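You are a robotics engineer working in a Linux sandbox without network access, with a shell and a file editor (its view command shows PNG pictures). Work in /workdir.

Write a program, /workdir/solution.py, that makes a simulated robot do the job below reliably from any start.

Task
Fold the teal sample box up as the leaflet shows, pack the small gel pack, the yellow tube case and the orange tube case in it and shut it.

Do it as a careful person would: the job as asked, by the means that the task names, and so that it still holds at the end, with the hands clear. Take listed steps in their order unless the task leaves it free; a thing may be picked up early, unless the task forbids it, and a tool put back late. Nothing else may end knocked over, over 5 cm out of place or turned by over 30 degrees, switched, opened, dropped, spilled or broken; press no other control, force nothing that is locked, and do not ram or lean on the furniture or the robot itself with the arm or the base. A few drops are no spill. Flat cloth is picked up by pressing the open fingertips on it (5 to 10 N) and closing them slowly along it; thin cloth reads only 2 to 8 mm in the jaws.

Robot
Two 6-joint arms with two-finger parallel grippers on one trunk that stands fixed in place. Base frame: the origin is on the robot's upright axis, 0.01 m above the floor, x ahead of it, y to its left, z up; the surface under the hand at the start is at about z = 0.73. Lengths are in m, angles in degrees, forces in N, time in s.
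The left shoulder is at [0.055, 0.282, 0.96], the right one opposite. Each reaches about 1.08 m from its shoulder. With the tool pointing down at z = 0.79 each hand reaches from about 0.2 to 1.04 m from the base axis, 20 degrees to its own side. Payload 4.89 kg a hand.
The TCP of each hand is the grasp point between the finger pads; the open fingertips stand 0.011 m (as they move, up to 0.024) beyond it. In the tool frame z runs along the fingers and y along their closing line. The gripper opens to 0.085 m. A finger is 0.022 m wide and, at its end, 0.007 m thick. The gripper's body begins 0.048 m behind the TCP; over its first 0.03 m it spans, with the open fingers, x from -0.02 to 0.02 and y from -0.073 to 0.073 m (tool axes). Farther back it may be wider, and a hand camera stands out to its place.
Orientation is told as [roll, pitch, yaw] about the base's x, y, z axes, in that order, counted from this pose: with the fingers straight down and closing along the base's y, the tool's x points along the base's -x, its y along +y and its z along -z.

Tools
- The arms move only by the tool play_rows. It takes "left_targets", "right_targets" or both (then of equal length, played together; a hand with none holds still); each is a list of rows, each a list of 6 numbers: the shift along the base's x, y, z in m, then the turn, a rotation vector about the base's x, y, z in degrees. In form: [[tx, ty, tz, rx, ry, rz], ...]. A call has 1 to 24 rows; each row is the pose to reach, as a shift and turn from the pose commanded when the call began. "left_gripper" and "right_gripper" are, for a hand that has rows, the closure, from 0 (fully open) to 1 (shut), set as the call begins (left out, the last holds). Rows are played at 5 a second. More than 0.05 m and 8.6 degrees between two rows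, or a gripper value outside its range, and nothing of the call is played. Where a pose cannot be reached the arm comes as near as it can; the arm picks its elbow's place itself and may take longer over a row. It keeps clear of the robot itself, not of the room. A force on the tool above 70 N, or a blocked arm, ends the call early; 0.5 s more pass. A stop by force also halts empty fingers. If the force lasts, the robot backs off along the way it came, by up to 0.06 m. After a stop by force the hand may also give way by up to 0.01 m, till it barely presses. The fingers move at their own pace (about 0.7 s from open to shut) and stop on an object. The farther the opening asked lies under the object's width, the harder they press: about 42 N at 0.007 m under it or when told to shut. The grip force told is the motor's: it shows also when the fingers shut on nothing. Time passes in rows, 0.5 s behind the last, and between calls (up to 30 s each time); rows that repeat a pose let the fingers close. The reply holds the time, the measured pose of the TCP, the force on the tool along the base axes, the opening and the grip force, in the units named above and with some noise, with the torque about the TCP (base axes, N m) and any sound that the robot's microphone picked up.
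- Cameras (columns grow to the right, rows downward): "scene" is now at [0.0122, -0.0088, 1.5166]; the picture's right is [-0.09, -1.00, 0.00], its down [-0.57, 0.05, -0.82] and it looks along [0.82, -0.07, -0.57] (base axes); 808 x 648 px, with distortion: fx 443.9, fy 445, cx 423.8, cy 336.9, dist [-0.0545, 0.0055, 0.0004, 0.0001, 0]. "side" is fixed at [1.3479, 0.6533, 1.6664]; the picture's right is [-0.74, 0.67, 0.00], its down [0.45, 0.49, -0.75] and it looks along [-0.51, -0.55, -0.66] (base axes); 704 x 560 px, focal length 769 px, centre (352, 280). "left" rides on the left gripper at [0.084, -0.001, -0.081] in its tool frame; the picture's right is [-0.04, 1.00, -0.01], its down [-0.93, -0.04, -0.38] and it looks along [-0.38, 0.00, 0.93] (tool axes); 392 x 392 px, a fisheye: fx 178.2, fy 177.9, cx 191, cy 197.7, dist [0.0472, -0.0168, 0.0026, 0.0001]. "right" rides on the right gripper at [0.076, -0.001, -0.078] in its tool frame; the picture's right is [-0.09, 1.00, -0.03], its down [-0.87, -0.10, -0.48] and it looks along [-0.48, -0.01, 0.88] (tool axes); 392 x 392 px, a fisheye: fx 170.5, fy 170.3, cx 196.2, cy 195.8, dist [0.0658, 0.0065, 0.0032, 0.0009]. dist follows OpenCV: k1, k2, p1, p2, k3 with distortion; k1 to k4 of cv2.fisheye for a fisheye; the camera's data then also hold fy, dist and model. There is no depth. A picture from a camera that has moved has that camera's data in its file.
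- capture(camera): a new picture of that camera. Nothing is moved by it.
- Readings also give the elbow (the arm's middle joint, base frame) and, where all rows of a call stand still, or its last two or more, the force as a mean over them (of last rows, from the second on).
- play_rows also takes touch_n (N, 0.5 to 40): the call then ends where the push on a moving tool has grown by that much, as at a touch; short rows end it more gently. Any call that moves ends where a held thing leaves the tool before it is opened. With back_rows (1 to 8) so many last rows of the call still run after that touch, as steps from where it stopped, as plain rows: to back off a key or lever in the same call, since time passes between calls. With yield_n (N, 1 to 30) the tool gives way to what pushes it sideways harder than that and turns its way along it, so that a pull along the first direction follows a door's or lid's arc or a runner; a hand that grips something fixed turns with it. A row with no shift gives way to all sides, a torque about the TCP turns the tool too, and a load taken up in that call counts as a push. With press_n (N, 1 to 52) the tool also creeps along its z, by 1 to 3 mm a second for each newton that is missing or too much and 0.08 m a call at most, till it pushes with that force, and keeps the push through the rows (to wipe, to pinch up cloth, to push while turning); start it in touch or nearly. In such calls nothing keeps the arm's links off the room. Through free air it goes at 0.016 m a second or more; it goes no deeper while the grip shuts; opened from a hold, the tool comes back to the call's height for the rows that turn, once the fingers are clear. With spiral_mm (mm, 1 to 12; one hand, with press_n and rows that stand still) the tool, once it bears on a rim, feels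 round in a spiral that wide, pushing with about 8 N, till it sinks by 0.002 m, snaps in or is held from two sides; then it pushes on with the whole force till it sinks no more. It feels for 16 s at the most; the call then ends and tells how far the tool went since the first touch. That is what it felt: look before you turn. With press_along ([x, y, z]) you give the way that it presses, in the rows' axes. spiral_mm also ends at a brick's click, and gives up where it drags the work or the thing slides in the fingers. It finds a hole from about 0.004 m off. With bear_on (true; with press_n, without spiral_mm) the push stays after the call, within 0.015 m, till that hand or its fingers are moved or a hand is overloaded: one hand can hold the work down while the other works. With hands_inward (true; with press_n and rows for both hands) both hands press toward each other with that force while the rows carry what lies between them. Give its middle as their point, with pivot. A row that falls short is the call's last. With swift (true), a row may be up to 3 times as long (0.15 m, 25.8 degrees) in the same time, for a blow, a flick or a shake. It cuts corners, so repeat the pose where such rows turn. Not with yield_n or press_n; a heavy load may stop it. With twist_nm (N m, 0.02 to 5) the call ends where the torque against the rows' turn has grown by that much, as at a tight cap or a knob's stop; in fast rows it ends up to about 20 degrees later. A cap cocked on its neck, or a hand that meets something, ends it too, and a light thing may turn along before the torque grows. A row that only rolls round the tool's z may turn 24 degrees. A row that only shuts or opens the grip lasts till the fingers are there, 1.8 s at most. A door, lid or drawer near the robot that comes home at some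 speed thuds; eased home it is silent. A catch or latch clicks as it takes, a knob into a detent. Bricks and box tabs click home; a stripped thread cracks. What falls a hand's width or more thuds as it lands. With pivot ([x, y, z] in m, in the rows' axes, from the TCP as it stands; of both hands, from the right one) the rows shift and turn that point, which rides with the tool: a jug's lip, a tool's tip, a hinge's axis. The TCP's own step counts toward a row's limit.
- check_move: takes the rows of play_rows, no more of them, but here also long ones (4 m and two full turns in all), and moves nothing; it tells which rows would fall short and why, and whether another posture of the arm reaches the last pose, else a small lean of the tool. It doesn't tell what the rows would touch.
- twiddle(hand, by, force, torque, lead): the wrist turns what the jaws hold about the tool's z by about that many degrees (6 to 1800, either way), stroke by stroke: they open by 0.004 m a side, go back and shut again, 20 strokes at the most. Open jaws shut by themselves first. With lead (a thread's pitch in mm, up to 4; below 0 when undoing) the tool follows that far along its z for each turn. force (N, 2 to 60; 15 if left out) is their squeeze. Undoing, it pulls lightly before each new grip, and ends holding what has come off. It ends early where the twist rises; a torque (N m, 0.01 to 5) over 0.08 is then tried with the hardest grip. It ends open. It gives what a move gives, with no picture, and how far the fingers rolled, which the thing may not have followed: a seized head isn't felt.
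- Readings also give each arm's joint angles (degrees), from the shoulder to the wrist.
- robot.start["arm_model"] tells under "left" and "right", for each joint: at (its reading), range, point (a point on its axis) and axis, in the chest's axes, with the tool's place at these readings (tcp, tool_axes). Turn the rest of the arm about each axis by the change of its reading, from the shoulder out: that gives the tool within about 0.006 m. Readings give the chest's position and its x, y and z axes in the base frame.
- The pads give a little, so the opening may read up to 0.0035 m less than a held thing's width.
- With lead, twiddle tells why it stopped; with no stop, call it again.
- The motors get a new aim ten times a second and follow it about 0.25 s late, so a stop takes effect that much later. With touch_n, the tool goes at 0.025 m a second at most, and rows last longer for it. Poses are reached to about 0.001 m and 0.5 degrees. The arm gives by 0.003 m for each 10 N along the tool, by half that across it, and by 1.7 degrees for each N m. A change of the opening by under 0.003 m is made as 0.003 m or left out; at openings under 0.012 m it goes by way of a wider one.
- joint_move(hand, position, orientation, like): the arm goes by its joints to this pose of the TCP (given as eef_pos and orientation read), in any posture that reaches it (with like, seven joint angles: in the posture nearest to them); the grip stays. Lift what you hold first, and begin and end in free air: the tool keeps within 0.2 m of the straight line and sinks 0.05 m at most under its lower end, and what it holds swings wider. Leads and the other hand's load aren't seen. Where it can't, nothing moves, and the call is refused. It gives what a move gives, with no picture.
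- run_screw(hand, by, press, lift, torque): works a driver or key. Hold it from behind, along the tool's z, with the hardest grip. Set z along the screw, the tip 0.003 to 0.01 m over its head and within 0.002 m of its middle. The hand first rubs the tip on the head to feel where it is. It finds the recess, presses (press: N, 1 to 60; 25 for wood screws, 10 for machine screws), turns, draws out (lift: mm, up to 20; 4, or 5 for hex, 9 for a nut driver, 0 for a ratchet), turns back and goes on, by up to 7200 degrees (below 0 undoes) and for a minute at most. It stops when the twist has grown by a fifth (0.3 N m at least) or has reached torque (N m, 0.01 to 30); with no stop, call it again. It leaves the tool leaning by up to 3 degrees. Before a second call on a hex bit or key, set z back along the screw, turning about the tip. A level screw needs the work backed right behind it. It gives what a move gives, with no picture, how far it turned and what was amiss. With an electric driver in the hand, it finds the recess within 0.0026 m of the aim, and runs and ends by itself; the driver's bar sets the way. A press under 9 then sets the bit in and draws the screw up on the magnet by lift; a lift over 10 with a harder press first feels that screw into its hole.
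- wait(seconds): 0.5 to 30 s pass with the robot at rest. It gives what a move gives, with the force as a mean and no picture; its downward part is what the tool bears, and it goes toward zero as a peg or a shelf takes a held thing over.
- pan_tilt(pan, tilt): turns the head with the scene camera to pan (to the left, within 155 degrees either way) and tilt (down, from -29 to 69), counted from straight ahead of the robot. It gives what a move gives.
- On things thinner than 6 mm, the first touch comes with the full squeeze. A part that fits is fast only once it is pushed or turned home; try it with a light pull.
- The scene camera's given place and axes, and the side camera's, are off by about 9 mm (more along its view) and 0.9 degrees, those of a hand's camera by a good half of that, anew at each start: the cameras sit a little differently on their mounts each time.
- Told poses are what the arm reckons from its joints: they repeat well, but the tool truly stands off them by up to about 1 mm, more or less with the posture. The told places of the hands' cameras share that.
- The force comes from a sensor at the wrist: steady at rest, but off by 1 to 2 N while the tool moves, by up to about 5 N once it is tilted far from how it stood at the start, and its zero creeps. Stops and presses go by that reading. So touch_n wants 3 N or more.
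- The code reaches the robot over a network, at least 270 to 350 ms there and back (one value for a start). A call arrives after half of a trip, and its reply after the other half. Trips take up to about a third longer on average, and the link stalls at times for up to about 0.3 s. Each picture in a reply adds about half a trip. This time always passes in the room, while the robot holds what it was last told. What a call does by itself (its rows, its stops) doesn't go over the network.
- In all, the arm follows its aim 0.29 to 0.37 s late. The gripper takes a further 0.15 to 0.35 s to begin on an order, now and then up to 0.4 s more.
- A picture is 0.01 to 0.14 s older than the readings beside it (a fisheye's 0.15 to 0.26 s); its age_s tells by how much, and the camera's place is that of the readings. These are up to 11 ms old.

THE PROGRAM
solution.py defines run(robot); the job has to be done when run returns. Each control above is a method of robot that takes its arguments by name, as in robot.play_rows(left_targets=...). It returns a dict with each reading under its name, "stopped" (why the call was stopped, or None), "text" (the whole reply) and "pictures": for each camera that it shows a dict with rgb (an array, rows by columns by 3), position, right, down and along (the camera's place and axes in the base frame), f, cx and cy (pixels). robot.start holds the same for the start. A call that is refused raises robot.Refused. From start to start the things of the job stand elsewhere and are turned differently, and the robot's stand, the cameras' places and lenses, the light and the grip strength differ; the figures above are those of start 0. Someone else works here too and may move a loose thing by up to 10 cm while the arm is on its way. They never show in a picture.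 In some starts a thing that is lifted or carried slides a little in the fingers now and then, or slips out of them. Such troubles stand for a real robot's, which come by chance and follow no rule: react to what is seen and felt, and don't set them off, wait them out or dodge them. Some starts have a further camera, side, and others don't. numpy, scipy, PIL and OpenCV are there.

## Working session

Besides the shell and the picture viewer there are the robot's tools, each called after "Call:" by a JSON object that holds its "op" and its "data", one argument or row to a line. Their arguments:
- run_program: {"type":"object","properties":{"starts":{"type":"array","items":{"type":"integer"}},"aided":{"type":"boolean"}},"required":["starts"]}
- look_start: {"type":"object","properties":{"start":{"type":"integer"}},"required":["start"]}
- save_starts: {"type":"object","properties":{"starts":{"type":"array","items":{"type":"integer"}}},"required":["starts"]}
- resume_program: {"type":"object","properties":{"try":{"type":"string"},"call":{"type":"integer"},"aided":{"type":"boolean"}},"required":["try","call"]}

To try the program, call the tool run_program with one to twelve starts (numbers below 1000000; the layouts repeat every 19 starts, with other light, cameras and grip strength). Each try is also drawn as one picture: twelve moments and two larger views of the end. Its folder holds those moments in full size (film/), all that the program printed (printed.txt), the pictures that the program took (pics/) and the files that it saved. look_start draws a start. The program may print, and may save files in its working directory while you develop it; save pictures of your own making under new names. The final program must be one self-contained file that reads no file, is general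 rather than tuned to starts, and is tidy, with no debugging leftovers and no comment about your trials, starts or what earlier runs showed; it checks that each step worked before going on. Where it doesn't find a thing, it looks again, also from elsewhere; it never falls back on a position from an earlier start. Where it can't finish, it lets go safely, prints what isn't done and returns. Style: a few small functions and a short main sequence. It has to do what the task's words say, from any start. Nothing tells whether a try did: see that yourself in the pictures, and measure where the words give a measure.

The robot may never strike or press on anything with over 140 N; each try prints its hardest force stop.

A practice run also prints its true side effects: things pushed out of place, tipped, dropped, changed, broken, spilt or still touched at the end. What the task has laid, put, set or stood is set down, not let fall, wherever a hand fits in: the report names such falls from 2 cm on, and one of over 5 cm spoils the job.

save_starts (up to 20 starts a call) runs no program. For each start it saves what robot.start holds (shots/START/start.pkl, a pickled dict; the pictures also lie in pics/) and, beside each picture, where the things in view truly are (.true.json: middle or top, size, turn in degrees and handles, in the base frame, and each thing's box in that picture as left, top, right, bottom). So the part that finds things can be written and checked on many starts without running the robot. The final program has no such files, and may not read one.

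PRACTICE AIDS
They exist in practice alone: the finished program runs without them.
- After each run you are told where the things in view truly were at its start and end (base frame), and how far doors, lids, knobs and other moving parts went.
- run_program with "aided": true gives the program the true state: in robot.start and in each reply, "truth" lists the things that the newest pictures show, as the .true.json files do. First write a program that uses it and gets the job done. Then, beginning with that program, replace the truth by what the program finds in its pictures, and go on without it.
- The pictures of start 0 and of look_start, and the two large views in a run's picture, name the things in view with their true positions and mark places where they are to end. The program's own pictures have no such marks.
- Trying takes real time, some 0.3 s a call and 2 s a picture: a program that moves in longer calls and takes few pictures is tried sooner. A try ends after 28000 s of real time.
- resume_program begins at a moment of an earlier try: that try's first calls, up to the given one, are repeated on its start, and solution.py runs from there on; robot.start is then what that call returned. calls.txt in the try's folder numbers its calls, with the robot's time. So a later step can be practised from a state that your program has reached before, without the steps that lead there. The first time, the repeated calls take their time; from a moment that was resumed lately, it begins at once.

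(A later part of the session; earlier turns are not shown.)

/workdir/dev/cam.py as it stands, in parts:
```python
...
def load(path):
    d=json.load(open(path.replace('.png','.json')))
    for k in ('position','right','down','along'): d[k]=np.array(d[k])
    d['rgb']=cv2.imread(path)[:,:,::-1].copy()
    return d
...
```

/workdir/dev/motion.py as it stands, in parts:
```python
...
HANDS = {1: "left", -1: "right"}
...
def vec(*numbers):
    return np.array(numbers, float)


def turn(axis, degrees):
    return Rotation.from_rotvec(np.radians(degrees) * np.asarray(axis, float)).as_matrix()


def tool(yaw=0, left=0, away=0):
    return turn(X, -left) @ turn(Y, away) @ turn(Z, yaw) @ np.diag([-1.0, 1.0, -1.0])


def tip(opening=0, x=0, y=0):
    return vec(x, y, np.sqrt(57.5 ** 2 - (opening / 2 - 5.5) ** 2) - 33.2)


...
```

```bash
cd /workdir && for r in 030 033 034 036; do echo "=== $r"; sed -n '/^def run/,$p' runs/${r}_start0/solution.py; cat runs/${r}_start0/log.txt; done
```

```text
=== 030
def run(robot):
    A = resume(robot)
    s = -1
    at = lambda u, z: A.pose((u, s * 10, z), turn(Y, 8) @ stance(s, 22), tip(x=11, y=-s * 7.5))
    for u, z in ((-33, 22), (-36, 13), (-37, 7), (-37, 0)):
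        A.move({s: [at(u, z)]})
        show(A, 'z%d' % z)
    A.move({1: [A.aim[1]]}, opening=20, rest=3)
    show(A, 'open')
    A.move({1: [A.pose((15, 91.5, 58), tool(180, 8))]})
    show(A, 'up')
    A.move({1: [A.pose((20, 95, 70), tool(-150, 12)), hold_pose(A, 1, 20, 30, 60)]}, opening=0)
    show(A, 'over')
    hold(A, 1, 25, 14, 50)
    for u, z in ((-42, 3), (-48, 5), (-54, 6), (-60, 7), (-66, 8), (-72, 8), (-78, 8), (-84, 8), (-90, 8)):
        A.move({s: [at(u, z)]})
        show(A, 'u%d' % u)
        if A.force(s)[0] > 45: break
    A.move({s: [at(-40, 10), at(-35, 60), at(-63, 60)]})
    for z in (52, 48, 44, 40, 60):
        A.move({s: [at(-66, z)]})
        show(A, 'z%d' % z, [s])
    snap(A, 'scene', 'right', 'side')
    show(A)
140.9 z22       L(12.8 91.7 5.7) F(-3.2 1.2 3.9) w2.9 g36 R(-24.4 -0.1 24.1) F(1.7 2.1 2.4) box(-1 0 1) y0 t0 LS90 RS90 LFE90 RFE90 LBE92 RBE89 FW90 WT98 IW36
142.1 z13       L(12.6 91.7 5.7) F(-3.9 0.9 3.5) w2.9 g36 R(-27.7 -0.1 15.2) F(2.3 0.3 3.2) box(-1 0 1) y0 t0 IW49
143.3 z7        L(12.6 91.8 5.7) F(-4.1 0.9 2.9) w3.2 g36 R(-27.9 -0.3 9.2) F(1.3 -0.5 3.2) box(-2 0 1) y-1 t0 IW54
144.6 z0        L(12.5 91.9 5.6) F(-2.9 0.9 2.8) w3.2 g37 R(-27.9 0.0 6.5) F(-0.4 1.0 13.1) box(-2 0 1) y-1 t0 IW56
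147.3 open      L(12.3 91.8 6.3) F(-0.6 0.2 -0.5) w19.9 g0 R(-28.1 -0.0 6.5) F(-0.9 1.0 13.4) box(-2 0 1) y-1 t0 
148.8 up        L(14.7 91.3 57.8) F(0.0 0.0 -0.3) w19.9 g0 R(-28.1 -0.0 6.5) F(-0.3 0.6 13.1) box(-2 0 1) y-1 t0 
152.3 over      L(20.2 19.4 64.1) F(1.1 -1.1 0.3) R(-28.1 -0.0 6.5) F(-0.6 0.7 13.4) box(-2 0 1) y-1 t0 
155.2 hold      L(25.1 3.5 6.9) F(0.2 -6.4 44.5) R(-28.1 -0.0 6.5) F(1.7 2.1 11.4) box(-2 0 1) y-1 t0 
156.4 u-42      L(25.1 3.6 6.9) F(-0.8 -6.7 45.2) R(-31.3 -0.5 7.1) F(8.3 0.9 5.7) box(-2 0 1) y-1 t0 FW89 WT97 IW61
157.6 u-48      L(24.6 3.6 6.9) F(-2.9 -6.1 46.5) R(-32.1 -0.4 7.4) F(23.1 5.9 -0.5) box(-2 0 1) y-1 t0 WT96 IW63
158.9 u-54      L(23.5 3.9 6.7) F(-6.5 -5.2 47.8) R(-37.7 -0.6 8.8) F(24.2 4.5 -2.2) box(-4 0 1) y-1 t0 FW88 WT83 IW83
160.1 u-60      L(22.2 3.9 6.5) F(-9.9 -5.1 48.4) R(-42.4 -0.6 9.8) F(29.7 5.0 -4.0) box(-5 1 1) y-1 t0 FW89 WT74 IW96
161.3 u-66      L(20.6 3.7 6.7) F(-15.5 -3.8 51.4) R(-47.6 -0.5 11.5) F(33.3 4.4 -3.0) box(-7 1 1) y-2 t0 WT70 IW106
162.5 u-72      L(18.7 3.1 6.9) F(-20.5 -3.5 52.3) R(-51.3 -0.5 12.1) F(40.1 5.0 -2.5) box(-9 1 1) y-2 t0 FW90 IW109
163.8 u-78      L(16.8 2.6 6.8) F(-26.0 -3.0 53.4) R(-54.1 -1.3 13.1) F(46.9 5.1 -3.5) box(-12 1 1) y-2 t0 WT71
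167.8 z52       R(-59.6 -0.8 52.2) F(-1.5 0.2 -0.5) box(-10 1 1) y-2 t0 WT78 IW101
169.0 z48       R(-59.3 -0.7 49.7) F(-0.1 0.6 3.7) box(-10 1 1) y-2 t0 WT81 IW98 heard: click, click
170.3 z44       R(-57.3 -1.1 46.0) F(3.9 0.1 3.0) box(-9 1 1) y-2 t0 FW89
171.5 z40       R(-57.1 -0.9 44.6) F(3.7 -1.5 7.6) box(-9 1 1) y-2 t0 
172.7 z60       R(-59.8 -0.4 59.7) F(-0.4 0.4 -0.3) box(-9 1 1) y-2 t0 
172.7           L(19.0 3.4 6.7) F(-16.5 -4.6 49.3) R(-59.8 -0.4 59.7) F(-0.4 0.4 -0.3) box(-9 1 1) y-2 t0 
=== 033
def run(robot):
    A = resume(robot)
    snap(A, 'side', 'scene')
    A.origin, A.axes = true_frame(A)
    s = -1
    A.move({-1: [finger(A, -1, -40, 100, 70, 0, 0, 22)]})
    at = lambda u, v, z: A.pose((61.5 + u, s * v, z), stance(s), tip(x=-11))
    A.move({s: [at(37, 102, 65), (*at(37, 102, 8), 25), (*at(37, 100, -2), 5), (*at(37, 79, -2), 4)]})
    show(A, 'edge')
    for aa in ((2, 8), (16, 26), (36, 47, 55)):
        A.move({s: [at(37 * cs(a)[0], 79, 0.2 + 37 * cs(a)[1]) for a in aa]})
        snap(A, 'right')
        show(A, 'lifted')
    A.move({s: [at(21, 102, 30), at(15, 135, 40)]})
    snap(A, 'right')
    show(A, 'off')
    if PREV.get('BW', 0) < 10:
        let_go(A, 1)
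        A.move({s: [A.pose((-90, -130, 70), tool())]})
        snap(A, 'scene')
        A.origin, A.axes = true_frame(A)
        tilt_tray(A, s)
        let_go(A, 1)
    snap(A, 'side', 'scene')
    show(A)
179.7 edge      L(29.7 5.7 6.7) F(-12.1 -0.1 47.8) R(100.4 -99.4 -0.0) F(1.5 -23.4 10.7) box(2 1 2) y1 t0 LS90 RS90 LBE92 RBE89 FW89 WT81 IW98
181.2 lifted    L(29.9 5.9 6.7) F(-12.6 0.3 48.5) R(100.0 -99.1 1.3) F(7.4 -18.3 -1.8) box(2 2 2) y2 t0 BW3
183.2 lifted    L(30.2 6.5 6.7) F(-10.5 0.5 48.1) R(93.6 -91.2 13.7) F(0.8 0.2 -0.2) box(3 2 2) y2 t0 BW0
185.4 lifted    L(30.2 6.5 6.7) F(-11.0 0.6 48.4) R(81.1 -91.0 27.7) F(0.0 -0.1 -0.7) box(3 2 2) y2 t0 
187.4 off       L(30.3 6.5 6.7) F(-10.0 0.9 48.0) R(75.2 -146.3 37.2) F(0.8 -0.0 -0.6) box(3 2 2) y2 t0 
196.9 hold      L(88.6 3.6 6.9) F(-1.1 -2.5 30.0) R(-96.8 -130.7 67.3) F(0.6 0.4 -0.9) box(0 0 2) y0 t0 
200.5 edge      R(-75.3 -2.6 -0.3) F(-22.0 -3.1 14.6) box(1 0 2) y0 t0 FW91
203.3 lifted    R(-38.6 -2.9 83.5) F(-13.0 -0.7 8.8) box(18 -0 42) y0 t43 LBE91 FW89 BW43
205.8 back      L(90.2 4.2 6.8) F(3.8 -2.3 29.2) R(-80.7 -4.2 48.3) F(0.5 0.0 0.0) box(3 0 14) y0 t13 BW13
207.8           L(90.0 4.6 71.6) F(-0.1 -0.2 0.2) R(-80.3 -4.2 48.0) F(0.8 -0.1 0.0) box(1 0 2) y0 t0 
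=== 034
def run(robot):
    A = resume(robot)
    A.origin, A.axes = true_frame(A)
    A.move({-1: [finger(A, -1, -90, 160, 70, 0, -1, 22), finger(A, -1, 100, 160, 60, 0, -1, 22)]})
    carry_tray(A, 1, vec(630, 0, A.origin[2]), np.eye(3))
    A.origin, A.axes = true_frame(A)
    raise_back(A, -1)
    A.move({1: [A.aim[1]]}, opening=36, rest=3)
    A.move({1: [rise(A, 1, 70), A.pose((-40, 200, 90), stance(1))]})
    rock(A, -1)
    A.move({1: [A.pose((180, 170, 90), stance(1))]}, opening=0)
    relook(A, LIDPTS)
    crease(A, 1, (180, 87), Y, 35)
    A.move({1: [A.pose((265, 130, 70), tool(0, 18))]})
    crease(A, 1, (220, 32), X, 36, 20)
    A.move({1: [A.pose((240, 110, 70), tool(0, 18)), hold_pose(A, 1, 165, 90, 70)]})
    hold(A, 1, 165, 32)
    let_go(A, -1)
    relook(A, LIDPTS)
    crease(A, -1, (180, -87), -Y, 35)
    snap(A, 'side', 'scene')
    show(A)
219.6 pinched   L(-57.7 -0.7 13.1) F(0.2 -0.7 0.3) w9.6 g28 box(1 0 2) y0 t0 LS90 RS90 LBE91 RBE89 FW90 WT81 IW99 BW13
221.4 carried   L(-57.3 -0.5 13.6) F(1.2 -0.3 -1.0) w9.6 g28 box(1 0 2) y0 t0 
224.1 behind    R(270.0 -10.6 22.1) F(-0.8 0.0 -0.3) box(0 1 2) y0 t0 
227.2 up        L(-58.6 -0.6 13.8) F(-1.3 -0.2 0.0) w9.6 g28 R(26.2 -10.7 165.1) F(0.7 0.0 -1.0) box(0 -0 4) y0 t1 RBE90 WT82 BW91 LID19 FL3
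230.3 rest      R(215.5 -10.6 182.3) F(-0.2 0.6 -1.4) box(0 -0 2) y0 t0 RBE89 BW40 LID5 FL1
240.2 rocked    R(152.0 4.2 6.3) F(-1.0 3.8 31.4) box(13 -0 40) y0 t38 IW97 BW35 LID3
shift [0.26362906 0.6888192  0.        ] -0.38193465692878303
246.6 edge      L(180.7 133.9 0.5) F(-1.6 18.7 4.4) box(13 -1 40) y0 t38 
248.7 lifted    L(181.2 118.0 30.5) F(-0.7 12.6 10.5) box(13 -2 40) y-1 t38 LW55
251.2 off       L(180.4 137.7 4.8) F(-0.3 0.6 0.5) box(13 -2 40) y-1 t38 LW25
254.1 165       L(181.1 72.7 11.8) F(-0.0 1.6 3.1) box(13 -2 40) y-1 t38 LW159
256.5 over      L(180.9 70.7 6.1) F(-1.7 1.5 10.4) box(13 -2 40) y-1 t38 LW172
258.7 free      L(180.5 122.1 70.0) F(-0.8 0.8 1.0) box(13 -2 40) y-1 t38 LW94
265.5 edge      L(267.3 25.0 1.7) F(17.7 -2.6 0.1) box(13 -2 40) y0 t38 
267.5 lifted    L(250.5 25.1 31.9) F(9.1 0.4 6.4) box(13 -3 40) y0 t38 FL57
269.1 off       L(273.0 24.5 7.6) F(-0.2 -0.8 0.0) box(13 -3 40) y0 t38 FL26
272.0 165       L(206.8 24.9 14.7) F(0.6 0.2 3.7) box(13 -3 40) y0 t38 FL155
274.5 over      L(204.6 24.6 7.0) F(-2.3 -0.9 6.3) box(13 -3 40) y0 t38 FL172
276.7 free      L(256.4 25.0 72.2) F(0.7 -0.2 0.7) box(13 -3 40) y0 t38 FL94
283.1 hold      L(165.5 21.3 7.0) F(2.3 -4.8 29.3) R(151.2 3.2 6.3) F(-3.0 -0.3 30.7) box(13 -3 40) y0 t38 
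shift [-0.78435443 -2.89411198  0.        ] 0.38193465692878303
290.9 edge      R(179.1 -135.5 -0.3) F(-3.3 -17.7 10.8) box(14 0 40) y0 t38 
292.9 lifted    R(178.5 -117.1 23.7) F(0.6 -6.5 3.2) box(14 2 40) y0 t38 RW58
294.6 off       R(178.3 -138.5 2.5) F(-0.7 0.0 0.7) box(14 2 40) y0 t38 RW27
297.4 165       R(178.5 -74.2 9.4) F(-0.3 -0.4 4.4) box(14 2 40) y0 t38 RW163
299.8 over      R(178.7 -73.1 5.5) F(-4.1 -1.8 12.2) box(14 2 40) y0 t38 RW172
302.0 free      R(178.1 -123.9 67.4) F(-0.7 0.4 0.3) box(14 2 40) y0 t38 RW95
302.0           L(166.7 24.9 6.8) F(-0.1 0.3 31.1) R(178.1 -123.9 67.4) F(-0.7 0.4 0.3) box(14 2 40) y0 t38 
=== 036
def run(robot):
    A = resume(robot)
    s = -1
    nose = lambda u, z: A.pose((u, 0, z), turn(Y, -40) @ stance(-s), tip(y=-7.5 * s))
    at = lambda b, r=80: finger(A, s, 61.5 - r * cs(b)[1] + 1.5 * cs(b)[0], 0, 46.5 + r * cs(b)[0] + 1.5 * cs(b)[1], np.interp(b, (0, 70, 78, 90), (0, 22, 22, 0)), -1, 0)
    A.move({s: [at(48), at(56)]})
    show(A, 'lid56')
    A.move({-s: [(*nose(-50, 60), 8), nose(-68, 76)]})
    A.move({s: [at(62)]})
    show(A, 'lid62')
    A.move({-s: [(*nose(-42, 76), 8)]})
    show(A, 'in')
    for b, u, z in ((68, -44, 65), (73, -46, 60), (78, -49, 60), (81, -51, 60)):
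        A.move({s: [at(b)], -s: [nose(u, z)]})
        show(A, 'lid%d' % b)
    A.move({-s: [nose(-100, 65)]})
    for b in (86, 90, 93, 97, 91, 87, 80):
        A.move({s: [at(b)]})
        show(A, 'lid%d' % b, [s])
    snap(A, 'left', 'side', 'scene')
    A.reply = A.robot.wait(seconds=4)
    snap(A, 'side')
    show(A)
319.5 lid56     L(-53.1 -0.5 49.4) F(0.1 -1.7 14.0) R(1.4 -0.8 88.6) F(2.3 -0.9 2.3) box(-1 -0 2) y0 t1 RS90 LBE91 RBE90 FW90 WT87 IW92 BW91 LID55 LW94 RW95 FL94
322.6 lid62     L(-72.6 -0.2 70.3) F(1.0 -1.0 -0.5) R(-3.4 -0.9 81.0) F(1.0 -1.5 1.7) box(-6 -0 2) y0 t0 FW89 LID60
324.5 in        L(-47.0 -0.8 69.8) F(-1.9 -1.8 -0.5) R(-2.5 -0.6 81.4) F(2.5 -1.4 2.8) box(-6 -0 2) y0 t0 BW90 FL123
325.8 lid68     L(-49.3 -0.7 59.2) F(-1.6 -1.2 -1.9) R(-6.7 -0.7 74.3) F(1.6 -1.7 4.3) box(-6 -0 2) y0 t0 LID66 FL126
327.0 lid73     L(-51.1 -0.9 54.0) F(-1.0 -0.3 -2.3) R(-8.6 -0.8 68.8) F(1.7 -1.7 6.3) box(-6 -0 2) y0 t0 LID72 FL129
328.3 lid78     L(-54.9 -0.8 52.6) F(-3.1 -1.5 -5.2) R(-9.2 -1.0 64.2) F(3.6 -1.6 11.2) box(-6 -0 2) y0 t0 LID76 FL127
329.7 lid81     L(-57.8 -0.5 52.6) F(-4.8 -0.8 -4.9) R(-9.5 -0.8 61.2) F(5.6 -1.2 10.8) box(-6 -0 2) y0 t0 BW89 LID79 FL119
332.7 lid86     R(-12.7 -1.0 51.1) F(0.3 0.0 2.4) box(-7 -0 2) y0 t0 BW90 LID87 FL94
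333.9 lid90     R(-12.9 -0.9 46.0) F(-0.1 0.4 2.1) box(-7 -0 2) y0 t0 LID91
335.2 lid93     R(-13.0 -1.0 43.4) F(-0.5 -0.0 5.2) box(-7 -0 2) y0 t0 LID93
336.4 lid97     R(-11.4 -0.9 43.2) F(-0.8 -1.7 17.3) box(-7 -0 2) y0 t0 BW88 LID95 FL92
337.6 lid91     R(-12.8 -0.8 43.9) F(0.9 0.5 1.6) box(-7 -0 2) y0 t0 BW90 LID93 FL93
338.8 lid87     R(-13.2 -0.6 49.5) F(-0.2 -0.5 0.9) box(-7 -0 2) y0 t0 BW89 LID90
340.3 lid80     R(-12.1 -1.1 57.3) F(0.6 -1.7 1.4) box(-8 -0 2) y0 t0 LBE90 RBE89 BW87 LID86
347.0           L(-104.3 -0.1 59.4) F(0.8 -1.3 -0.1) R(-11.9 -1.1 57.0) F(0.2 -1.5 1.2) box(-8 -0 2) y0 t0 LBE89 BW86
```

```bash
cd /workdir && cat runs/037_start0/log.txt; cat dev/dry.py; cat dev/cam.py; cat dev/view.py; cat dev/state.py; ls dev runs
```

```text
265.5 edge      L(267.3 24.8 1.8) F(17.7 -2.6 0.1) box(13 -2 40) y0 t38 LS90 RS90 LBE91 RBE89 WT82 IW97 BW35 LID3 LW94 FL1
267.5 lifted    L(250.8 25.1 31.9) F(9.1 0.4 6.4) box(13 -3 40) y0 t38 FL57
271.5 over      L(224.6 25.0 31.2) F(4.2 -1.1 2.4) box(13 -3 40) y0 t38 FL104
273.8 free      L(267.0 24.4 72.1) F(0.1 -0.8 0.3) box(13 -3 40) y0 t38 FL53
280.3 hold      L(165.7 21.1 6.9) F(2.0 -5.1 29.2) R(151.2 2.9 6.4) F(-3.1 -0.4 30.7) box(13 -3 40) y0 t38 
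shift [-0.78435443 -2.89411198  0.        ] 0.38193465692878303
288.1 edge      R(179.0 -135.3 -0.2) F(-3.5 -16.1 10.4) box(14 0 40) y0 t38 
290.1 lifted    R(178.8 -117.8 24.2) F(0.4 -6.8 3.9) box(14 2 40) y0 t38 RW58
294.1 over      R(178.5 -73.2 5.5) F(-3.9 -4.1 13.4) box(14 2 40) y0 t38 RW172
296.4 free      R(177.8 -134.3 67.5) F(0.0 0.6 0.0) box(14 2 40) y0 t38 RW92
300.9 unrocked  L(86.8 21.1 165.5) F(0.7 -0.2 -0.5) box(-0 2 2) y0 t0 BW36
shift [-0.58499525  2.26208657  0.        ] -0.04504125157953232
308.0 guard     L(-51.5 1.5 44.4) F(0.8 -1.6 -1.2) R(220.4 -0.8 57.6) F(0.2 0.3 0.9) box(-25 4 6) y-1 t4 FW89 BW30 FL54
311.6 lid50     L(-51.5 1.0 44.2) F(0.8 -1.5 -0.6) R(6.0 -0.6 93.7) F(0.9 -1.2 -0.2) box(-100 10 -30) y-2 t39 BW38 LID6 FL53
313.7 left      L(-95.9 -0.0 81.5) F(1.0 -1.0 -0.1) R(6.0 -0.5 93.7) F(0.4 -1.0 -0.1) box(-59 -64 -668) y-4 t40  heard: thud
315.5 lid63     L(-77.4 0.0 92.5) F(0.0 -0.5 0.3) R(-4.0 -0.5 78.2) F(0.7 -1.3 -0.6) box(-95 -107 -738) y-25 t0 
317.1 in        L(-67.9 -0.2 73.4) F(-0.7 -0.1 0.6) R(-4.5 -0.4 78.2) F(0.5 -1.1 -0.2) box(-95 -107 -738) y-25 t0 
318.8 in        L(-55.0 -0.1 67.7) F(-0.9 -0.0 0.3) R(-4.5 -0.3 78.3) F(0.6 -1.2 0.0) box(-95 -107 -738) y-25 t0 
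320.0 lid69     L(-57.2 -0.2 57.4) F(-0.3 -0.4 0.3) R(-7.5 -0.4 71.3) F(0.7 -1.4 -0.5) box(-95 -107 -738) y-25 t0 
321.2 lid75     L(-58.2 -0.0 52.3) F(0.1 -0.2 0.4) R(-10.5 -0.3 62.9) F(0.6 -1.3 -0.3) box(-95 -107 -738) y-25 t0 
323.0 left      L(-100.0 0.1 66.7) F(0.6 -1.1 -0.2) R(-10.6 -0.4 63.0) F(0.6 -1.4 -0.1) box(-95 -107 -738) y-25 t0 
325.2 lid94     R(-12.8 -1.1 39.7) F(0.3 -0.2 0.4) box(-95 -107 -738) y-25 t0 
326.9 lid88     R(-12.8 -0.9 47.5) F(0.9 -0.7 -0.8) box(-95 -107 -738) y-25 t0 
328.8 lid80     R(-11.7 -0.9 56.5) F(0.2 -1.1 -0.1) box(-95 -107 -738) y-25 t0 
[]
[]
[]
344.5           L(-100.7 0.1 66.8) F(1.0 -0.7 0.1) R(-11.8 -0.9 56.4) F(0.2 -1.2 -0.1) box(-95 -107 -738) y-25 t0 
"""Dry run of solution.py: hand-to-hand clearance, lowest hand point and wrist reach per call."""
import sys, os, pickle, numpy as np, importlib.util
from scipy.spatial.transform import Rotation as Ro
os.chdir('/workdir/tmp')
T0=np.diag([-1.,1,-1])
def spheres(w):
    h=w/2; S=[]
    for sg in (1,-1):
        for d,y,r in ((6,h+2,7),(18,h+3,9),(32,h+5,11),(50,h*.8+17,15),(68,h*.5+32,17),(88,h*.25+45,19),(110,36,20)):
            S.append((0,sg*y,24-d,r))
    S+=[(0,0,24-95,24),(0,0,24-125,38),(0,0,24-155,40),(0,0,24-195,46),(0,0,24-245,58),(0,0,24-290,58),(84,0,-92,24),(65,0,-120,20),(-40,0,-140,20)]
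    return np.array(S,float)
class Refused(Exception): pass
class Mock:
    Refused=Refused
    def __init__(s,start):
        s.start=start; s.t=0; s.n=0
        s.p={h:(1000*np.array(start[h+'_eef_pos']),Ro.from_euler('xyz',start[h+'_orientation'],degrees=True).as_matrix()@T0) for h in('left','right')}
        s.w={h:1000*start[h+'_width'] for h in s.p}
    def reply(s):
        r=dict(s.start,time_s=s.t,stopped=None,text='',dry=True)
        for h,(p,R) in s.p.items():
            r[h+'_eef_pos']=p/1000; r[h+'_orientation']=Ro.from_matrix(R@T0.T).as_euler('xyz',degrees=True); r[h+'_width']=s.w[h]/1000
        return r
    def play_rows(s,**k):
        p0=dict(s.p); n=max(len(k.get(h+'_targets',[])) for h in p0); best=1e9; reach={h:0 for h in p0}
        w0=dict(s.w)
        for h in p0:
            if h+'_gripper' in k: s.w[h]=85*(1-k[h+'_gripper'])
        for i in range(n):
            for h in p0:
                if h+'_targets' in k:
                    r=np.array(k[h+'_targets'][i]); s.p[h]=(p0[h][0]+1000*r[:3],Ro.from_rotvec(r[3:],degrees=True).as_matrix()@p0[h][1])
            C={}
            for h,(p,R) in s.p.items():
                S=spheres(max(s.w[h],w0[h]) if i<5 else s.w[h]); C[h]=(p+S[:,:3]@R.T,S[:,3])
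                reach[h]=max(reach[h],np.linalg.norm((p-255*R[:,2]-[60,420 if h=='left' else -420,0])[:2]))
            D=np.linalg.norm(C['left'][0][:,None]-C['right'][0],axis=2)-C['left'][1][:,None]-C['right'][1]
            if D.min()<best: best=D.min(); who=np.unravel_index(D.argmin(),D.shape); row=i
        s.t+=n/5+.9; s.n+=1
        if best<LIMIT or max(reach.values())>900: print('call %d t%.0f rows %d: clear %.0f at row %d spheres %s reach %.0f %.0f'%(s.n,s.t,n,best,row,tuple(map(int,who)),reach['left'],reach['right']), [f.function for f in __import__('inspect').stack()[2:6] if f.function not in('_logged','move')][:2])
        return s.reply()
    def capture(s,camera): return s.start
    def wait(s,seconds): s.t+=seconds; return s.reply()
    def pan_tilt(s,**k): return s.reply()
LIMIT=float(os.environ.get('LIMIT',25))
spec=importlib.util.spec_from_file_location('sol','/workdir/solution.py'); m=importlib.util.module_from_spec(spec); spec.loader.exec_module(m)
start=pickle.load(open('/workdir/shots/%s/start.pkl'%(sys.argv[1] if len(sys.argv)>1 else 0),'rb'))
import json
start['truth']=[v for v in json.load(open('/workdir/shots/%s/pics/000_scene.true.json'%(sys.argv[1] if len(sys.argv)>1 else 0))).values() if isinstance(v,list)][0]
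R=Mock(start)
if getattr(m,'STATE',None):
    v=[np.array(x) for x in m.STATE]; R.p={'left':(v[0],v[1]),'right':(v[2],v[3])}; R.w={'left':0,'right':0}; R.start=R.reply()
m.run(R); print('calls',R.n,'time %.0f'%R.t)
import numpy as np, cv2, json
def load(path):
    d=json.load(open(path.replace('.png','.json')))
    for k in ('position','right','down','along'): d[k]=np.array(d[k])
    d['rgb']=cv2.imread(path)[:,:,::-1].copy()
    return d
def project(c,P):
    P=np.asarray(P,float); d=P-c['position']
    x,y,z=d@c['right'],d@c['down'],d@c['along']
    k=c.get('dist'); m=c.get('model')
    if m=='fisheye':
        r=np.hypot(x,y)+1e-12; t=np.arctan2(r,z); t2=t*t
        s=t*(1+t2*(k[0]+t2*(k[1]+t2*(k[2]+t2*k[3]))))/r
        u,v=x*s,y*s
    else:
        u,v=x/z,y/z
        if k is not None:
            r2=u*u+v*v; s=1+r2*(k[0]+r2*(k[1]+r2*k[4]))
            u,v=u*s+2*k[2]*u*v+k[3]*(r2+2*u*u), v*s+k[2]*(r2+2*v*v)+2*k[3]*u*v
    return np.stack([c['f']*u+c['cx'],c.get('fy',c['f'])*v+c['cy']],-1)
def rect(c,o,a,b,na,nb,interp=cv2.INTER_CUBIC):
    j,i=np.meshgrid(np.arange(na),np.arange(nb))
    P=np.asarray(o)+j[...,None]*np.asarray(a)+i[...,None]*np.asarray(b)
    uv=project(c,P).astype(np.float32)
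    return cv2.remap(c['rgb'],uv[...,0],uv[...,1],interp)
import sys, glob
sys.path.insert(0,'/workdir/dev')
import cam, numpy as np
from PIL import Image
# usage: view.py run cam[:index] ... ; crops scene/side pictures round a point
run=sorted(glob.glob('/workdir/runs/%s*'%sys.argv[1]))[-1]
P=np.array([[0.70,0.015,0.76]])
tiles=[]
for spec in sys.argv[2:]:
    if spec.startswith('@'):
        P=np.array([[float(x) for x in spec[1:].split(',')]]); continue
    name,_,i=spec.partition(':')
    f=sorted(glob.glob(run+'/pics/*_%s.png'%name))[int(i or -1)]
    a=Image.open(f).convert('RGB')
    if name in('scene','side'):
        x,y=cam.project(cam.load(f),P)[0].astype(int); r=130 if name=='side' else 95
        a=a.crop((x-r,y-r,x+r,y+r))
    tiles.append(a.resize((620,620),Image.LANCZOS))
n=min(len(tiles),2 if len(tiles)<=4 else 3); sz=620 if len(tiles)<=2 else 500
M=Image.new('RGB',(sz*n,sz*((len(tiles)+n-1)//n)))
for k,t in enumerate(tiles): M.paste(t.resize((sz,sz),Image.LANCZOS),(sz*(k%n),sz*(k//n)))
M.save('/workdir/tmp/a.png')
import sys, glob, json
st=None
if len(sys.argv)>2:
    run=sorted(glob.glob('/workdir/runs/%s*'%sys.argv[1]))[-1]
    t=float(sys.argv[2])
    calls=[l.split() for l in open(run+'/calls.txt')]
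    c=min(calls,key=lambda c:abs(float(c[1])-t))
    try:
        rows=[json.loads(l) for l in open(run+'/aims.txt')]
        r=min(rows,key=lambda r:abs(r[0]-t))
        if abs(r[0]-t)<0.2: st=r[1]
    except FileNotFoundError: pass
    print(run,'call',c[0],'state',st is not None,file=sys.stderr)
print('STATE =',repr(st))
dev:
cam.py
devlog.py
dry.py
lib0.py
lib1.py
motion.py
run.py
state.py
steps.py
truebox.json
view.py

runs:
002_start0
003_start0
004_start3
005_start3
006_start3
007_start3
008_start3
009_start3
010_start3
011_start0
012_start0
012_start3
013_start0
014_start0
015_start0
016_start0
017_start0
018_start0
019_start0
020_start0
021_start0
022_start0
023_start0
024_start0
025_start0
026_start0
027_start0
028_start0
029_start0
030_start0
031_start0
032_start0
033_start0
034_start0
035_start0
036_start0
037_start0
```

View /workdir/start0/pics/000_scene.png

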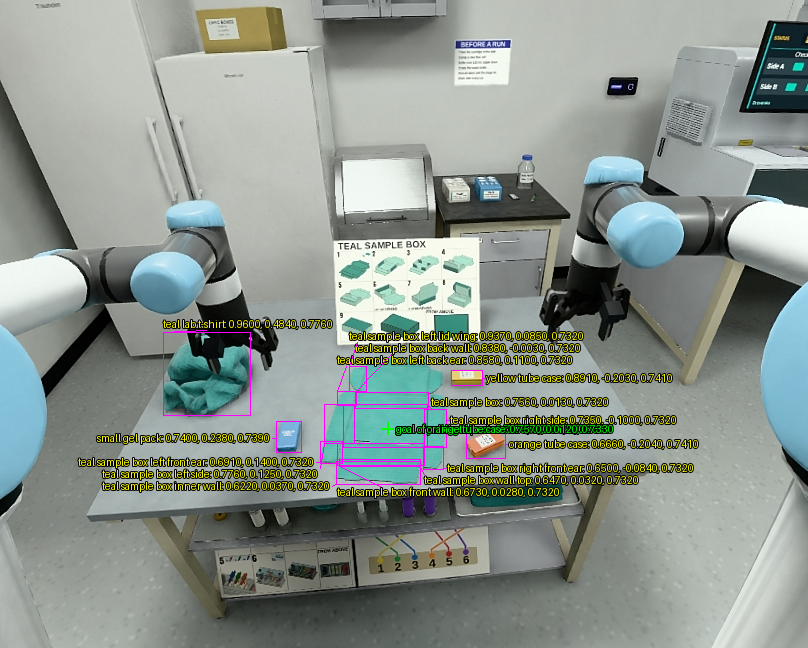

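```bash
cd /workdir && ls runs/036_start0 runs/036_start0/pics runs/036_start0/film; cat runs/036_start0/printed.txt | head; python3 dev/view.py 036 @0.63,0,0.76 side:-2 side:-1 left scene; cat runs/035_start0/log.txt; sed -n '/^def run/,$p' runs/035_start0/solution.py
```

```text
runs/036_start0:
aims.txt
calls.txt
film
film.png
log.txt
pics
printed.txt
solution.py

runs/036_start0/film:
00_300s.png
01_300s.png
02_316s.png
03_316s.png
04_316s.png
05_334s.png
06_334s.png
07_342s.png
08_342s.png
09_342s.png
10_348s.png
11_348s.png

runs/036_start0/pics:
209_left.json
209_left.png
210_side.json
210_side.png
211_scene.json
211_scene.png
213_side.json
213_side.png
306.8 unrocked  L(86.7 21.3 165.5) F(0.1 -0.5 0.2) box(-0 2 2) y0 t0 LS90 RS90 LBE91 RBE89 WT82 IW97 BW34 LID3 LW94 RW95 FL93
shift [-0.33499527  2.26205813  0.        ] -0.044935278289240266
311.5 guard     L(-52.0 -0.8 50.0) F(1.6 -2.6 14.3) R(220.7 -0.8 57.1) F(-0.6 0.3 1.0) box(-0 -0 2) y0 t1 FW89 WT83 IW96
314.9 up        L(-53.3 -0.6 49.7) F(0.2 -1.8 13.6) R(66.6 -0.9 132.7) F(1.0 0.5 0.4) box(-1 -0 4) y0 t2 FW90 WT87 IW92 BW84 LID10 FL94
316.5 lid20     L(-53.1 -0.6 49.7) F(0.3 -2.9 14.0) R(41.4 -0.9 119.7) F(1.5 -0.8 1.4) box(-1 -0 2) y0 t1 RBE90 BW91 LID19
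318.0 lid40     L(-53.1 -0.6 49.7) F(0.5 -1.8 13.9) R(17.0 -1.1 105.0) F(2.2 -0.1 1.6) box(-1 -0 2) y0 t1 LID38
319.5 lid60     L(-53.3 -0.6 49.3) F(-0.3 -1.7 13.0) R(-0.5 -0.8 85.4) F(6.5 -0.9 7.3) box(-1 -0 2) y0 t1 FW89 WT88 IW91 LID58 FL95
320.7 lid66     L(-52.7 -0.4 48.4) F(-0.1 -2.2 11.0) R(-0.2 -0.5 83.6) F(12.4 -1.2 15.7) box(-1 -0 2) y0 t0 LBE93 RBE93 WT94 IW85
321.9 lid72     L(-53.1 -0.4 48.0) F(-1.1 -2.3 9.7) R(-1.1 -0.6 83.3) F(14.8 -2.0 31.5) box(-2 -0 2) y0 t0 LBE95 RBE94 WT95 IW84
323.2 lid77     L(-53.6 -0.4 47.7) F(-0.5 -2.1 8.4) R(-1.5 -0.6 83.2) F(17.2 -3.1 45.9) box(-2 -0 2) y0 t0 FL94
325.2 left      L(-112.7 -0.3 64.0) F(0.5 -0.2 0.6) R(-11.7 -1.0 60.6) F(1.2 -2.3 1.2) box(-4 -0 2) y0 t0 LBE92 RBE90 LID80 FL47
326.5 lid82     R(-12.3 -0.3 55.8) F(1.6 -0.9 1.5) box(-5 1 2) y0 t0 LID83
327.9 lid87     R(-12.5 -0.8 51.9) F(0.6 -0.4 6.9) box(-5 -0 2) y0 t0 BW90 LID86 FL28
329.2 lid90     R(-12.3 -0.7 50.5) F(1.6 -0.4 10.0) box(-5 -0 2) y0 t0 LID87 FL15
330.5 lid93     R(-11.8 -0.8 48.5) F(-0.4 -1.3 15.8) box(-5 -0 2) y0 t0 LID90 FL-4
331.7 lid96     R(-10.5 -0.9 46.4) F(1.9 -1.7 18.3) box(-5 -0 2) y0 t0 RBE89 BW88 LID93 FL-38
333.1 lid85     R(-12.7 -0.8 51.4) F(-0.1 -1.2 0.3) box(-7 -0 2) y0 t0 LBE89 BW87 LID90 FL-10
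334.6 lid60     R(-1.8 -0.7 82.2) F(0.8 -0.9 -0.5) box(-10 -0 2) y0 t0 BW83 LID67 FL-9
336.7           L(-112.7 -0.9 63.9) F(1.0 -0.9 -0.2) R(5.4 -201.5 147.4) F(0.2 0.9 -0.1) box(-46 -22 2) y-16 t0 LBE88 LID53
345.3           L(-112.7 -0.8 63.9) F(0.7 -0.7 -0.2) R(5.4 -201.0 147.3) F(0.1 0.9 -0.1) box(-46 -22 2) y-16 t0 
def run(robot):
    A = resume(robot)
    A.move({-1: [finger(A, -1, 200, 190, 130, 0, -1, 10)]})
    unrock(A, 1, 32)
    relook(A, BASEPTS)
    shut_lid(A, -1)
    snap(A, 'left', 'side', 'scene')
    show(A)
    A.reply = A.robot.wait(seconds=6)
    snap(A, 'side')
    show(A)
```

View /workdir/tmp/a.png

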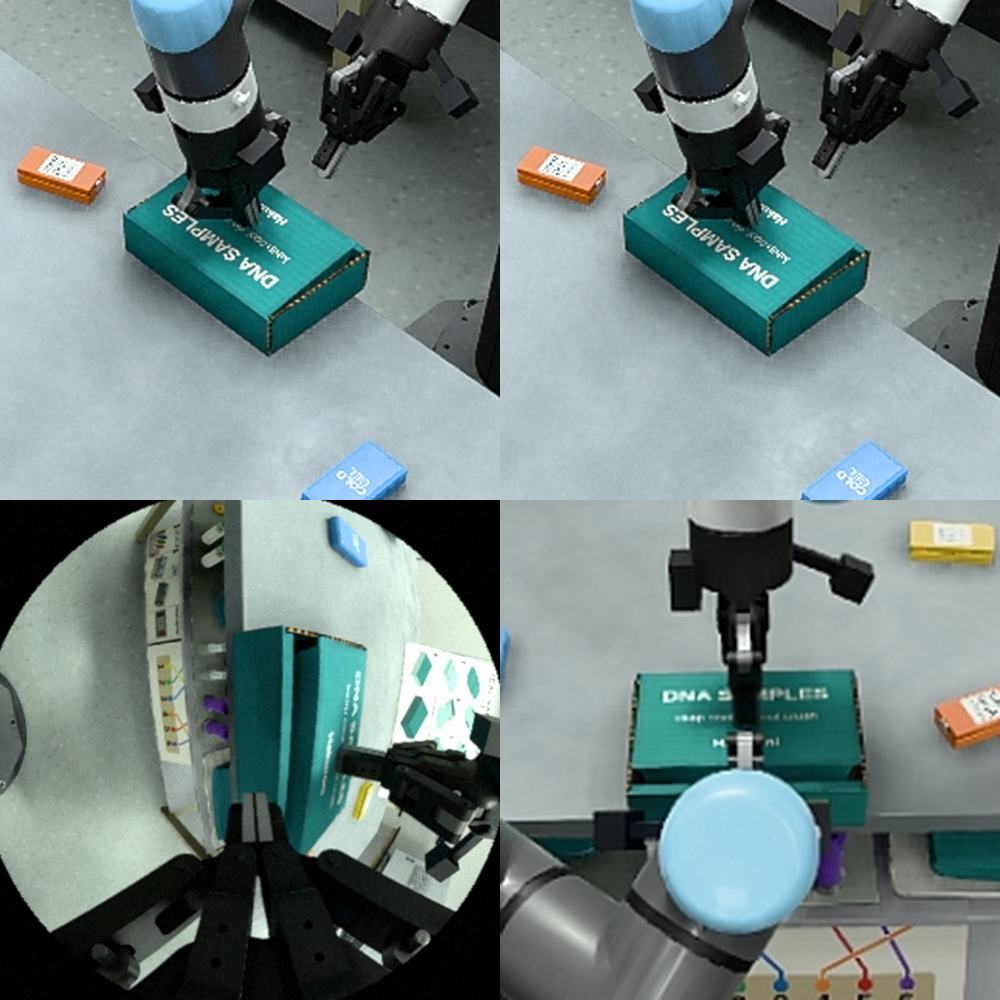

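```bash
cd /workdir && python3 - <<'E'
import pickle, json, numpy as np
s=pickle.load(open('shots/0/start.pkl','rb'))
print(s.keys())
import pprint
m=s['arm_model']
for h in m:
    print(h, json.dumps(m[h]) if isinstance(m[h],dict) else m[h])
tb=json.load(open('dev/truebox.json'))
for k in range(19):
    t=json.load(open('shots/%d/pics/000_side.true.json'%k)); t2=json.load(open('shots/%d/pics/000_scene.true.json'%k))
    L={x['name']:x for tt in (t,t2) for v in tt.values() if isinstance(v,list) for x in v}
    x,y,z,yaw=tb[str(k)]
    c,n=np.cos(np.radians(yaw)),np.sin(np.radians(yaw))
    out=[]
    for nm in L:
        if 'sample box' in nm: continue
        o=L[nm]; d=1000*(np.array(o['centre'][:2])-[x,y])
        out.append('%s(%.0f,%.0f,%.0f)'%(nm.split()[0][:3],d[0]*c+d[1]*n,-d[0]*n+d[1]*c,(o.get('yaw',0)-yaw+90)%180-90))
    print(k,'%.3f %.3f %.3f %.0f'%(x,y,z,yaw),*out)
print(L['small gel pack'])
E
```

```text
dict_keys(['stopped', 'text', 'time_s', 'left_eef_pos', 'left_orientation', 'left_ft_force', 'left_moment', 'left_width', 'left_grasp_force', 'left_joint angles', 'left_elbow', 'right_eef_pos', 'right_orientation', 'right_ft_force', 'right_moment', 'right_width', 'right_grasp_force', 'right_joint angles', 'right_elbow', 'chest position', 'chest axes', 'head pan, tilt', 'pictures', 'arm_model'])
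left {"at": [1.95, 20.43, 0.0, 86.55, 107.04, 90.11, 2.02], "range": [[-170.0, 170.0], [-95.0, 112.0], [0.0, 0.0], [2.0, 164.0], [-66.0, 273.0], [-170.0, 170.0], [-175.0, 175.0]], "point": [[0.06, 0.42, 0.0], [0.0553, 0.2821, 0.0], [0.0553, 0.2821, 0.0], [0.2081, 0.408, 0.3983], [0.5827, 0.3952, 0.2837], [0.5784, 0.2683, 0.2837], [0.6785, 0.2651, 0.1838]], "axis": [[0.0, 0.0, -1.0], [0.0339, 0.9994, 0.0], [0.0, 0.0, 0.0], [0.0339, 0.9994, 0.0], [-0.0339, -0.9994, 0.0], [0.9994, -0.0339, 0.0009], [-0.0009, -0.0018, 1.0]], "slides": [false, false, false, false, false, false, false], "tcp": [0.6786, 0.2654, 0.0418], "tool_axes": [[-1.0, -0.0013, -0.0009], [-0.0013, 1.0, 0.0018], [0.0009, 0.0018, -1.0]]}
right {"at": [-5.91, 9.75, 0.0, 92.74, 102.49, 89.95, -5.85], "range": [[-170.0, 170.0], [-95.0, 112.0], [0.0, 0.0], [2.0, 164.0], [-66.0, 273.0], [-170.0, 170.0], [-175.0, 175.0]], "point": [[0.06, -0.42, 0.0], [0.0742, -0.2827, 0.0], [0.0742, -0.2827, 0.0], [0.1323, -0.4205, 0.4189], [0.513, -0.4599, 0.3341], [0.5261, -0.3336, 0.3341], [0.6256, -0.3438, 0.2341]], "axis": [[0.0, 0.0, 1.0], [0.103, 0.9947, 0.0], [0.0, 0.0, 0.0], [0.103, 0.9947, 0.0], [-0.103, -0.9947, 0.0], [-0.9947, 0.103, 0.0001], [0.0, 0.0008, -1.0]], "slides": [false, false, false, false, false, false, false], "tcp": [0.6256, -0.3437, 0.092], "tool_axes": [[-1.0, 0.0011, 0.0], [0.0011, 1.0, 0.0008], [0.0, 0.0008, -1.0]]}
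0 0.756 0.013 0.732 -10 sma(-56,219,10) yel(172,-188,3) ora(-49,-229,32) tea(116,501,10)
1 0.701 0.084 0.733 -30 sma(-115,190,30) yel(102,-216,-88) ora(236,-147,19)
2 0.709 0.044 0.739 37 sma(94,160,-37) yel(-194,-197,-15) ora(5,-274,75)
3 0.610 0.046 0.735 5 sma(15,170,-5) yel(-49,-281,-6) ora(64,-257,-4)
4 0.722 0.016 0.742 7 sma(-44,194,-7) yel(-34,-231,-71) ora(-137,-257,-71)
5 0.642 0.025 0.740 -3 sma(-26,199,3) yel(-38,-270,-67) ora(71,-232,49) tea(197,446,3)
6 0.667 -0.001 0.738 -18 sma(-128,151,18) yel(138,-211,47) ora(10,-240,-54)
7 0.758 -0.122 0.736 -12 sma(-127,234,12) yel(63,-214,7) ora(-149,-264,20)
8 0.621 0.010 0.747 16 sma(42,200,-16) yel(-90,-220,-51) ora(60,-250,-40) tea(310,378,-16)
9 0.724 -0.017 0.751 -8 sma(-55,204,8) yel(100,-254,-23) ora(-17,-252,39) tea(169,439,8)
10 0.701 0.041 0.746 5 sma(-23,167,-5) yel(-183,-214,-28) ora(44,-273,-85)
11 0.657 0.036 0.736 -21 sma(-123,210,21) yel(84,-194,84) ora(232,-143,-70)
12 0.749 0.023 0.744 -9 sma(-52,188,9) yel(-37,-257,-13) ora(51,-284,88)
13 0.706 0.144 0.750 -9 sma(-88,211,9) yel(16,-246,89) ora(99,-206,49)
14 0.639 0.115 0.750 -4 sma(-46,206,4) yel(115,-204,6) ora(21,-239,-47)
15 0.592 0.093 0.747 12 sma(12,223,-12) yel(93,-275,-15) ora(-18,-254,-85) tea(276,407,-12)
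16 0.651 0.208 0.747 26 sma(56,191,-26) yel(-22,-275,-15) ora(-189,-219,29)
17 0.707 0.027 0.749 16 sma(-18,224,-16) yel(-124,-211,-8) ora(32,-226,-34) tea(246,390,-16)
18 0.693 0.144 0.739 6 sma(-51,192,-6) yel(-104,-303,-14) ora(35,-295,-73)
{'name': 'small gel pack', 'centre': [0.621, 0.329, 0.748], 'corners': [[0.658, 0.309, 0.748], [0.658, 0.348, 0.748], [0.584, 0.349, 0.738], [0.584, 0.309, 0.738]], 'top_z': 0.757, 'box': [268, 323, 292, 352]}
```

```bash
cd /workdir && cat > dev/ik.py <<'E'
import numpy as np
from scipy.spatial.transform import Rotation as Ro
def rot(a,t):
    K=np.array([[0,-a[2],a[1]],[a[2],0,-a[0]],[-a[1],a[0],0]])
    return np.eye(3)+np.sin(t)*K+(1-np.cos(t))*K@K
class Arm:
    def __init__(s,start,h):
        m=start['arm_model'][h]; k=[0,1,3,4,5,6]
        s.at=np.radians(m['at'])[k]; s.lim=np.radians(m['range'])[k]
        c=1000*np.array(start['chest position'])
        s.P=1000*np.array(m['point'])[k]+c; s.A=np.array(m['axis'])[k]; s.A/=np.linalg.norm(s.A,axis=1)[:,None]
        s.tcp=1000*np.array(m['tcp'])+c; s.R=Ro.from_matrix(np.array(m['tool_axes']).T).as_matrix()
        s.q=np.radians(start[h+'_joint angles'])[k]
    def fk(s,q):
        R=np.eye(3); t=np.zeros(3); P=[]; A=[]
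        for p,a,d in zip(s.P,s.A,q-s.at):
            P.append(R@p+t); A.append(R@a)
            r=rot(a,d); t=t+R@(p-r@p); R=R@r
        return R@s.tcp+t,R@s.R,np.array(P),np.array(A)
    def ik(s,p,R,q=None):
        q=s.q.copy() if q is None else q.copy()
        for i in range(60):
            p0,R0,P,A=s.fk(q)
            e=np.r_[p-p0,300*Ro.from_matrix(R@R0.T).as_rotvec()]
            if np.linalg.norm(e)<0.05: break
            J=np.r_[np.cross(A,p0-P).T,300*A.T]
            d=np.linalg.solve(J.T@J+25*np.eye(6),J.T@e)
            d*=min(1,0.3/np.abs(d).max())
            q=np.clip(q+d,s.lim[:,0],s.lim[:,1])
        return q,np.linalg.norm(e)
E
python3 - <<'E'
import sys; sys.path.insert(0,'dev')
import pickle, json, numpy as np
from ik import Arm
from motion import *
tb=json.load(open('dev/truebox.json'))
for k in range(19):
    st=pickle.load(open('shots/%d/start.pkl'%k,'rb'))
    x,y,z,yaw=tb[str(k)]
    out=[]
    for carry in (60,):
      for lean,v in ((20,32),(28,40)):
        for s in (1,-1):
            arm=Arm(st,HANDS[s]); ax=turn(Z,yaw); o=1000*vec(x,y,z)-carry*ax[:,0]
            R=ax@tool(0,lean*s); p=o+ax@vec(264,v*s,0)-R@tip(x=11,y=7.5*s)
            q,e=arm.ik(p,R)
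            w=np.linalg.norm((p-242*R[:,2]-[60,420*s,0])[:2])
            out.append('%s w%.0f el%.0f e%.0f'%(HANDS[s][0],w,np.degrees(q[2]),e))
    print(k,'%.3f %.3f %.0f'%(x,y,yaw),' | '.join(out))
E
```

```text
0 0.756 0.013 -10 l w986 el2 e411 | r w929 el2 e10 | l w980 el2 e402 | r w910 el22 e0
1 0.701 0.084 -30 l w950 el2 e58 | r w823 el58 e0 | l w958 el2 e350 | r w790 el66 e0
2 0.709 0.044 37 l w766 el73 e0 | r w1022 el2 e979 | l w735 el80 e0 | r w1028 el2 e957
3 0.610 0.046 5 l w792 el67 e0 | r w857 el48 e0 | l w777 el71 e0 | r w843 el53 e0
4 0.722 0.016 7 l w900 el29 e0 | r w954 el2 e98 | l w884 el37 e0 | r w945 el15 e265
5 0.642 0.025 -3 l w854 el49 e0 | r w853 el49 e0 | l w843 el53 e0 | r w836 el55 e0
6 0.667 -0.001 -18 l w927 el2 e24 | r w814 el61 e0 | l w923 el10 e0 | r w790 el67 e0
7 0.758 -0.122 -12 l w1046 el108 e847 | r w896 el31 e0 | l w1036 el104 e832 | r w881 el38 e0
8 0.621 0.010 16 l w774 el71 e0 | r w884 el37 e0 | l w751 el77 e0 | r w879 el40 e0
9 0.724 -0.017 -8 l w961 el2 e186 | r w897 el30 e0 | l w952 el2 e269 | r w880 el39 e0
10 0.701 0.041 5 l w881 el39 e0 | r w938 el2 e26 | l w867 el44 e0 | r w926 el4 e0
11 0.657 0.036 -21 l w910 el23 e0 | r w805 el63 e0 | l w909 el23 e0 | r w778 el70 e0
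12 0.749 0.023 -9 l w971 el2 e362 | r w933 el19 e200 | l w965 el2 e334 | r w914 el19 e0
13 0.706 0.144 -9 l w897 el30 e0 | r w940 el2 e132 | l w895 el32 e0 | r w916 el17 e0
14 0.639 0.115 -4 l w828 el57 e0 | r w881 el38 e0 | l w822 el59 e0 | r w860 el46 e0
15 0.592 0.093 12 l w738 el80 e0 | r w886 el36 e0 | l w721 el84 e0 | r w873 el42 e0
16 0.651 0.208 26 l w733 el81 e0 | r w1038 el111 e853 | l w715 el85 e0 | r w1032 el108 e842
17 0.707 0.027 16 l w851 el50 e0 | r w970 el2 e340 | l w830 el56 e0 | r w966 el2 e69
18 0.693 0.144 6 l w845 el52 e0 | r w980 el2 e132 | l w834 el55 e0 | r w965 el2 e315
```

```bash
cd /workdir && for r in 022 023 024 025 026; do echo "=== $r $(head -1 runs/${r}_start0/log.txt | cut -c1-20) .. $(tail -1 runs/${r}_start0/log.txt | cut -c1-20)"; done; for r in 019 020 021; do echo "=== $r $(head -1 runs/${r}_start0/log.txt | cut -c1-20) .. $(tail -1 runs/${r}_start0/log.txt | cut -c1-20)"; done; for r in 027 028 029 031 032; do echo "=== $r $(head -1 runs/${r}_start0/log.txt | cut -c1-20) .. $(tail -1 runs/${r}_start0/log.txt | cut -c1-20)"; done; for r in 013 014 015 016 017 018; do echo "=== $r $(head -1 runs/${r}_start0/log.txt | cut -c1-20) .. $(tail -1 runs/${r}_start0/log.txt | cut -c1-20)"; done
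```

```text
=== 022 119.3 gripped   L(15 .. 143.0           L(15
=== 023 117.7 up        L(39 .. 145.2           L(11
=== 024 143.4 u-43      R(-3 .. 155.8           L(14
=== 025 144.1 free      R(-4 .. 164.6           L(14
=== 026 148.7 down      L(-3 .. 172.2           L(-4
=== 019 117.7 up        R(-7 .. 133.9           L(42
=== 020 116.2 hold      L(35 .. 139.1           L(36
=== 021 116.2 hold      L(36 .. 135.0           L(-1
=== 027 142.3 open      L(12 .. 168.4           L(-7
=== 028 143.7 open      L(12 .. 166.8           L(-6
=== 029 152.7 hold      L(35 .. 174.9           L(30
=== 031 185.9 pinched   L(-5 .. 234.4           L(18
=== 032 179.3 edge      L(28 .. 232.2           L(18
=== 013  20.3 z2.0      R(0. .. [-0.44  0.07 -0.03] 
=== 014  14.2 hold      L(-0 ..  78.8           L(0.
=== 015  14.2 hold      L(-8 .. 122.3           L(41
=== 016  25.8 wait      L(0. ..  83.8 free      L(1.
=== 017  14.2 hold      L(-8 .. 125.1           L(40
=== 018  46.6 ear90     L(-6 .. 128.6           L(40
```

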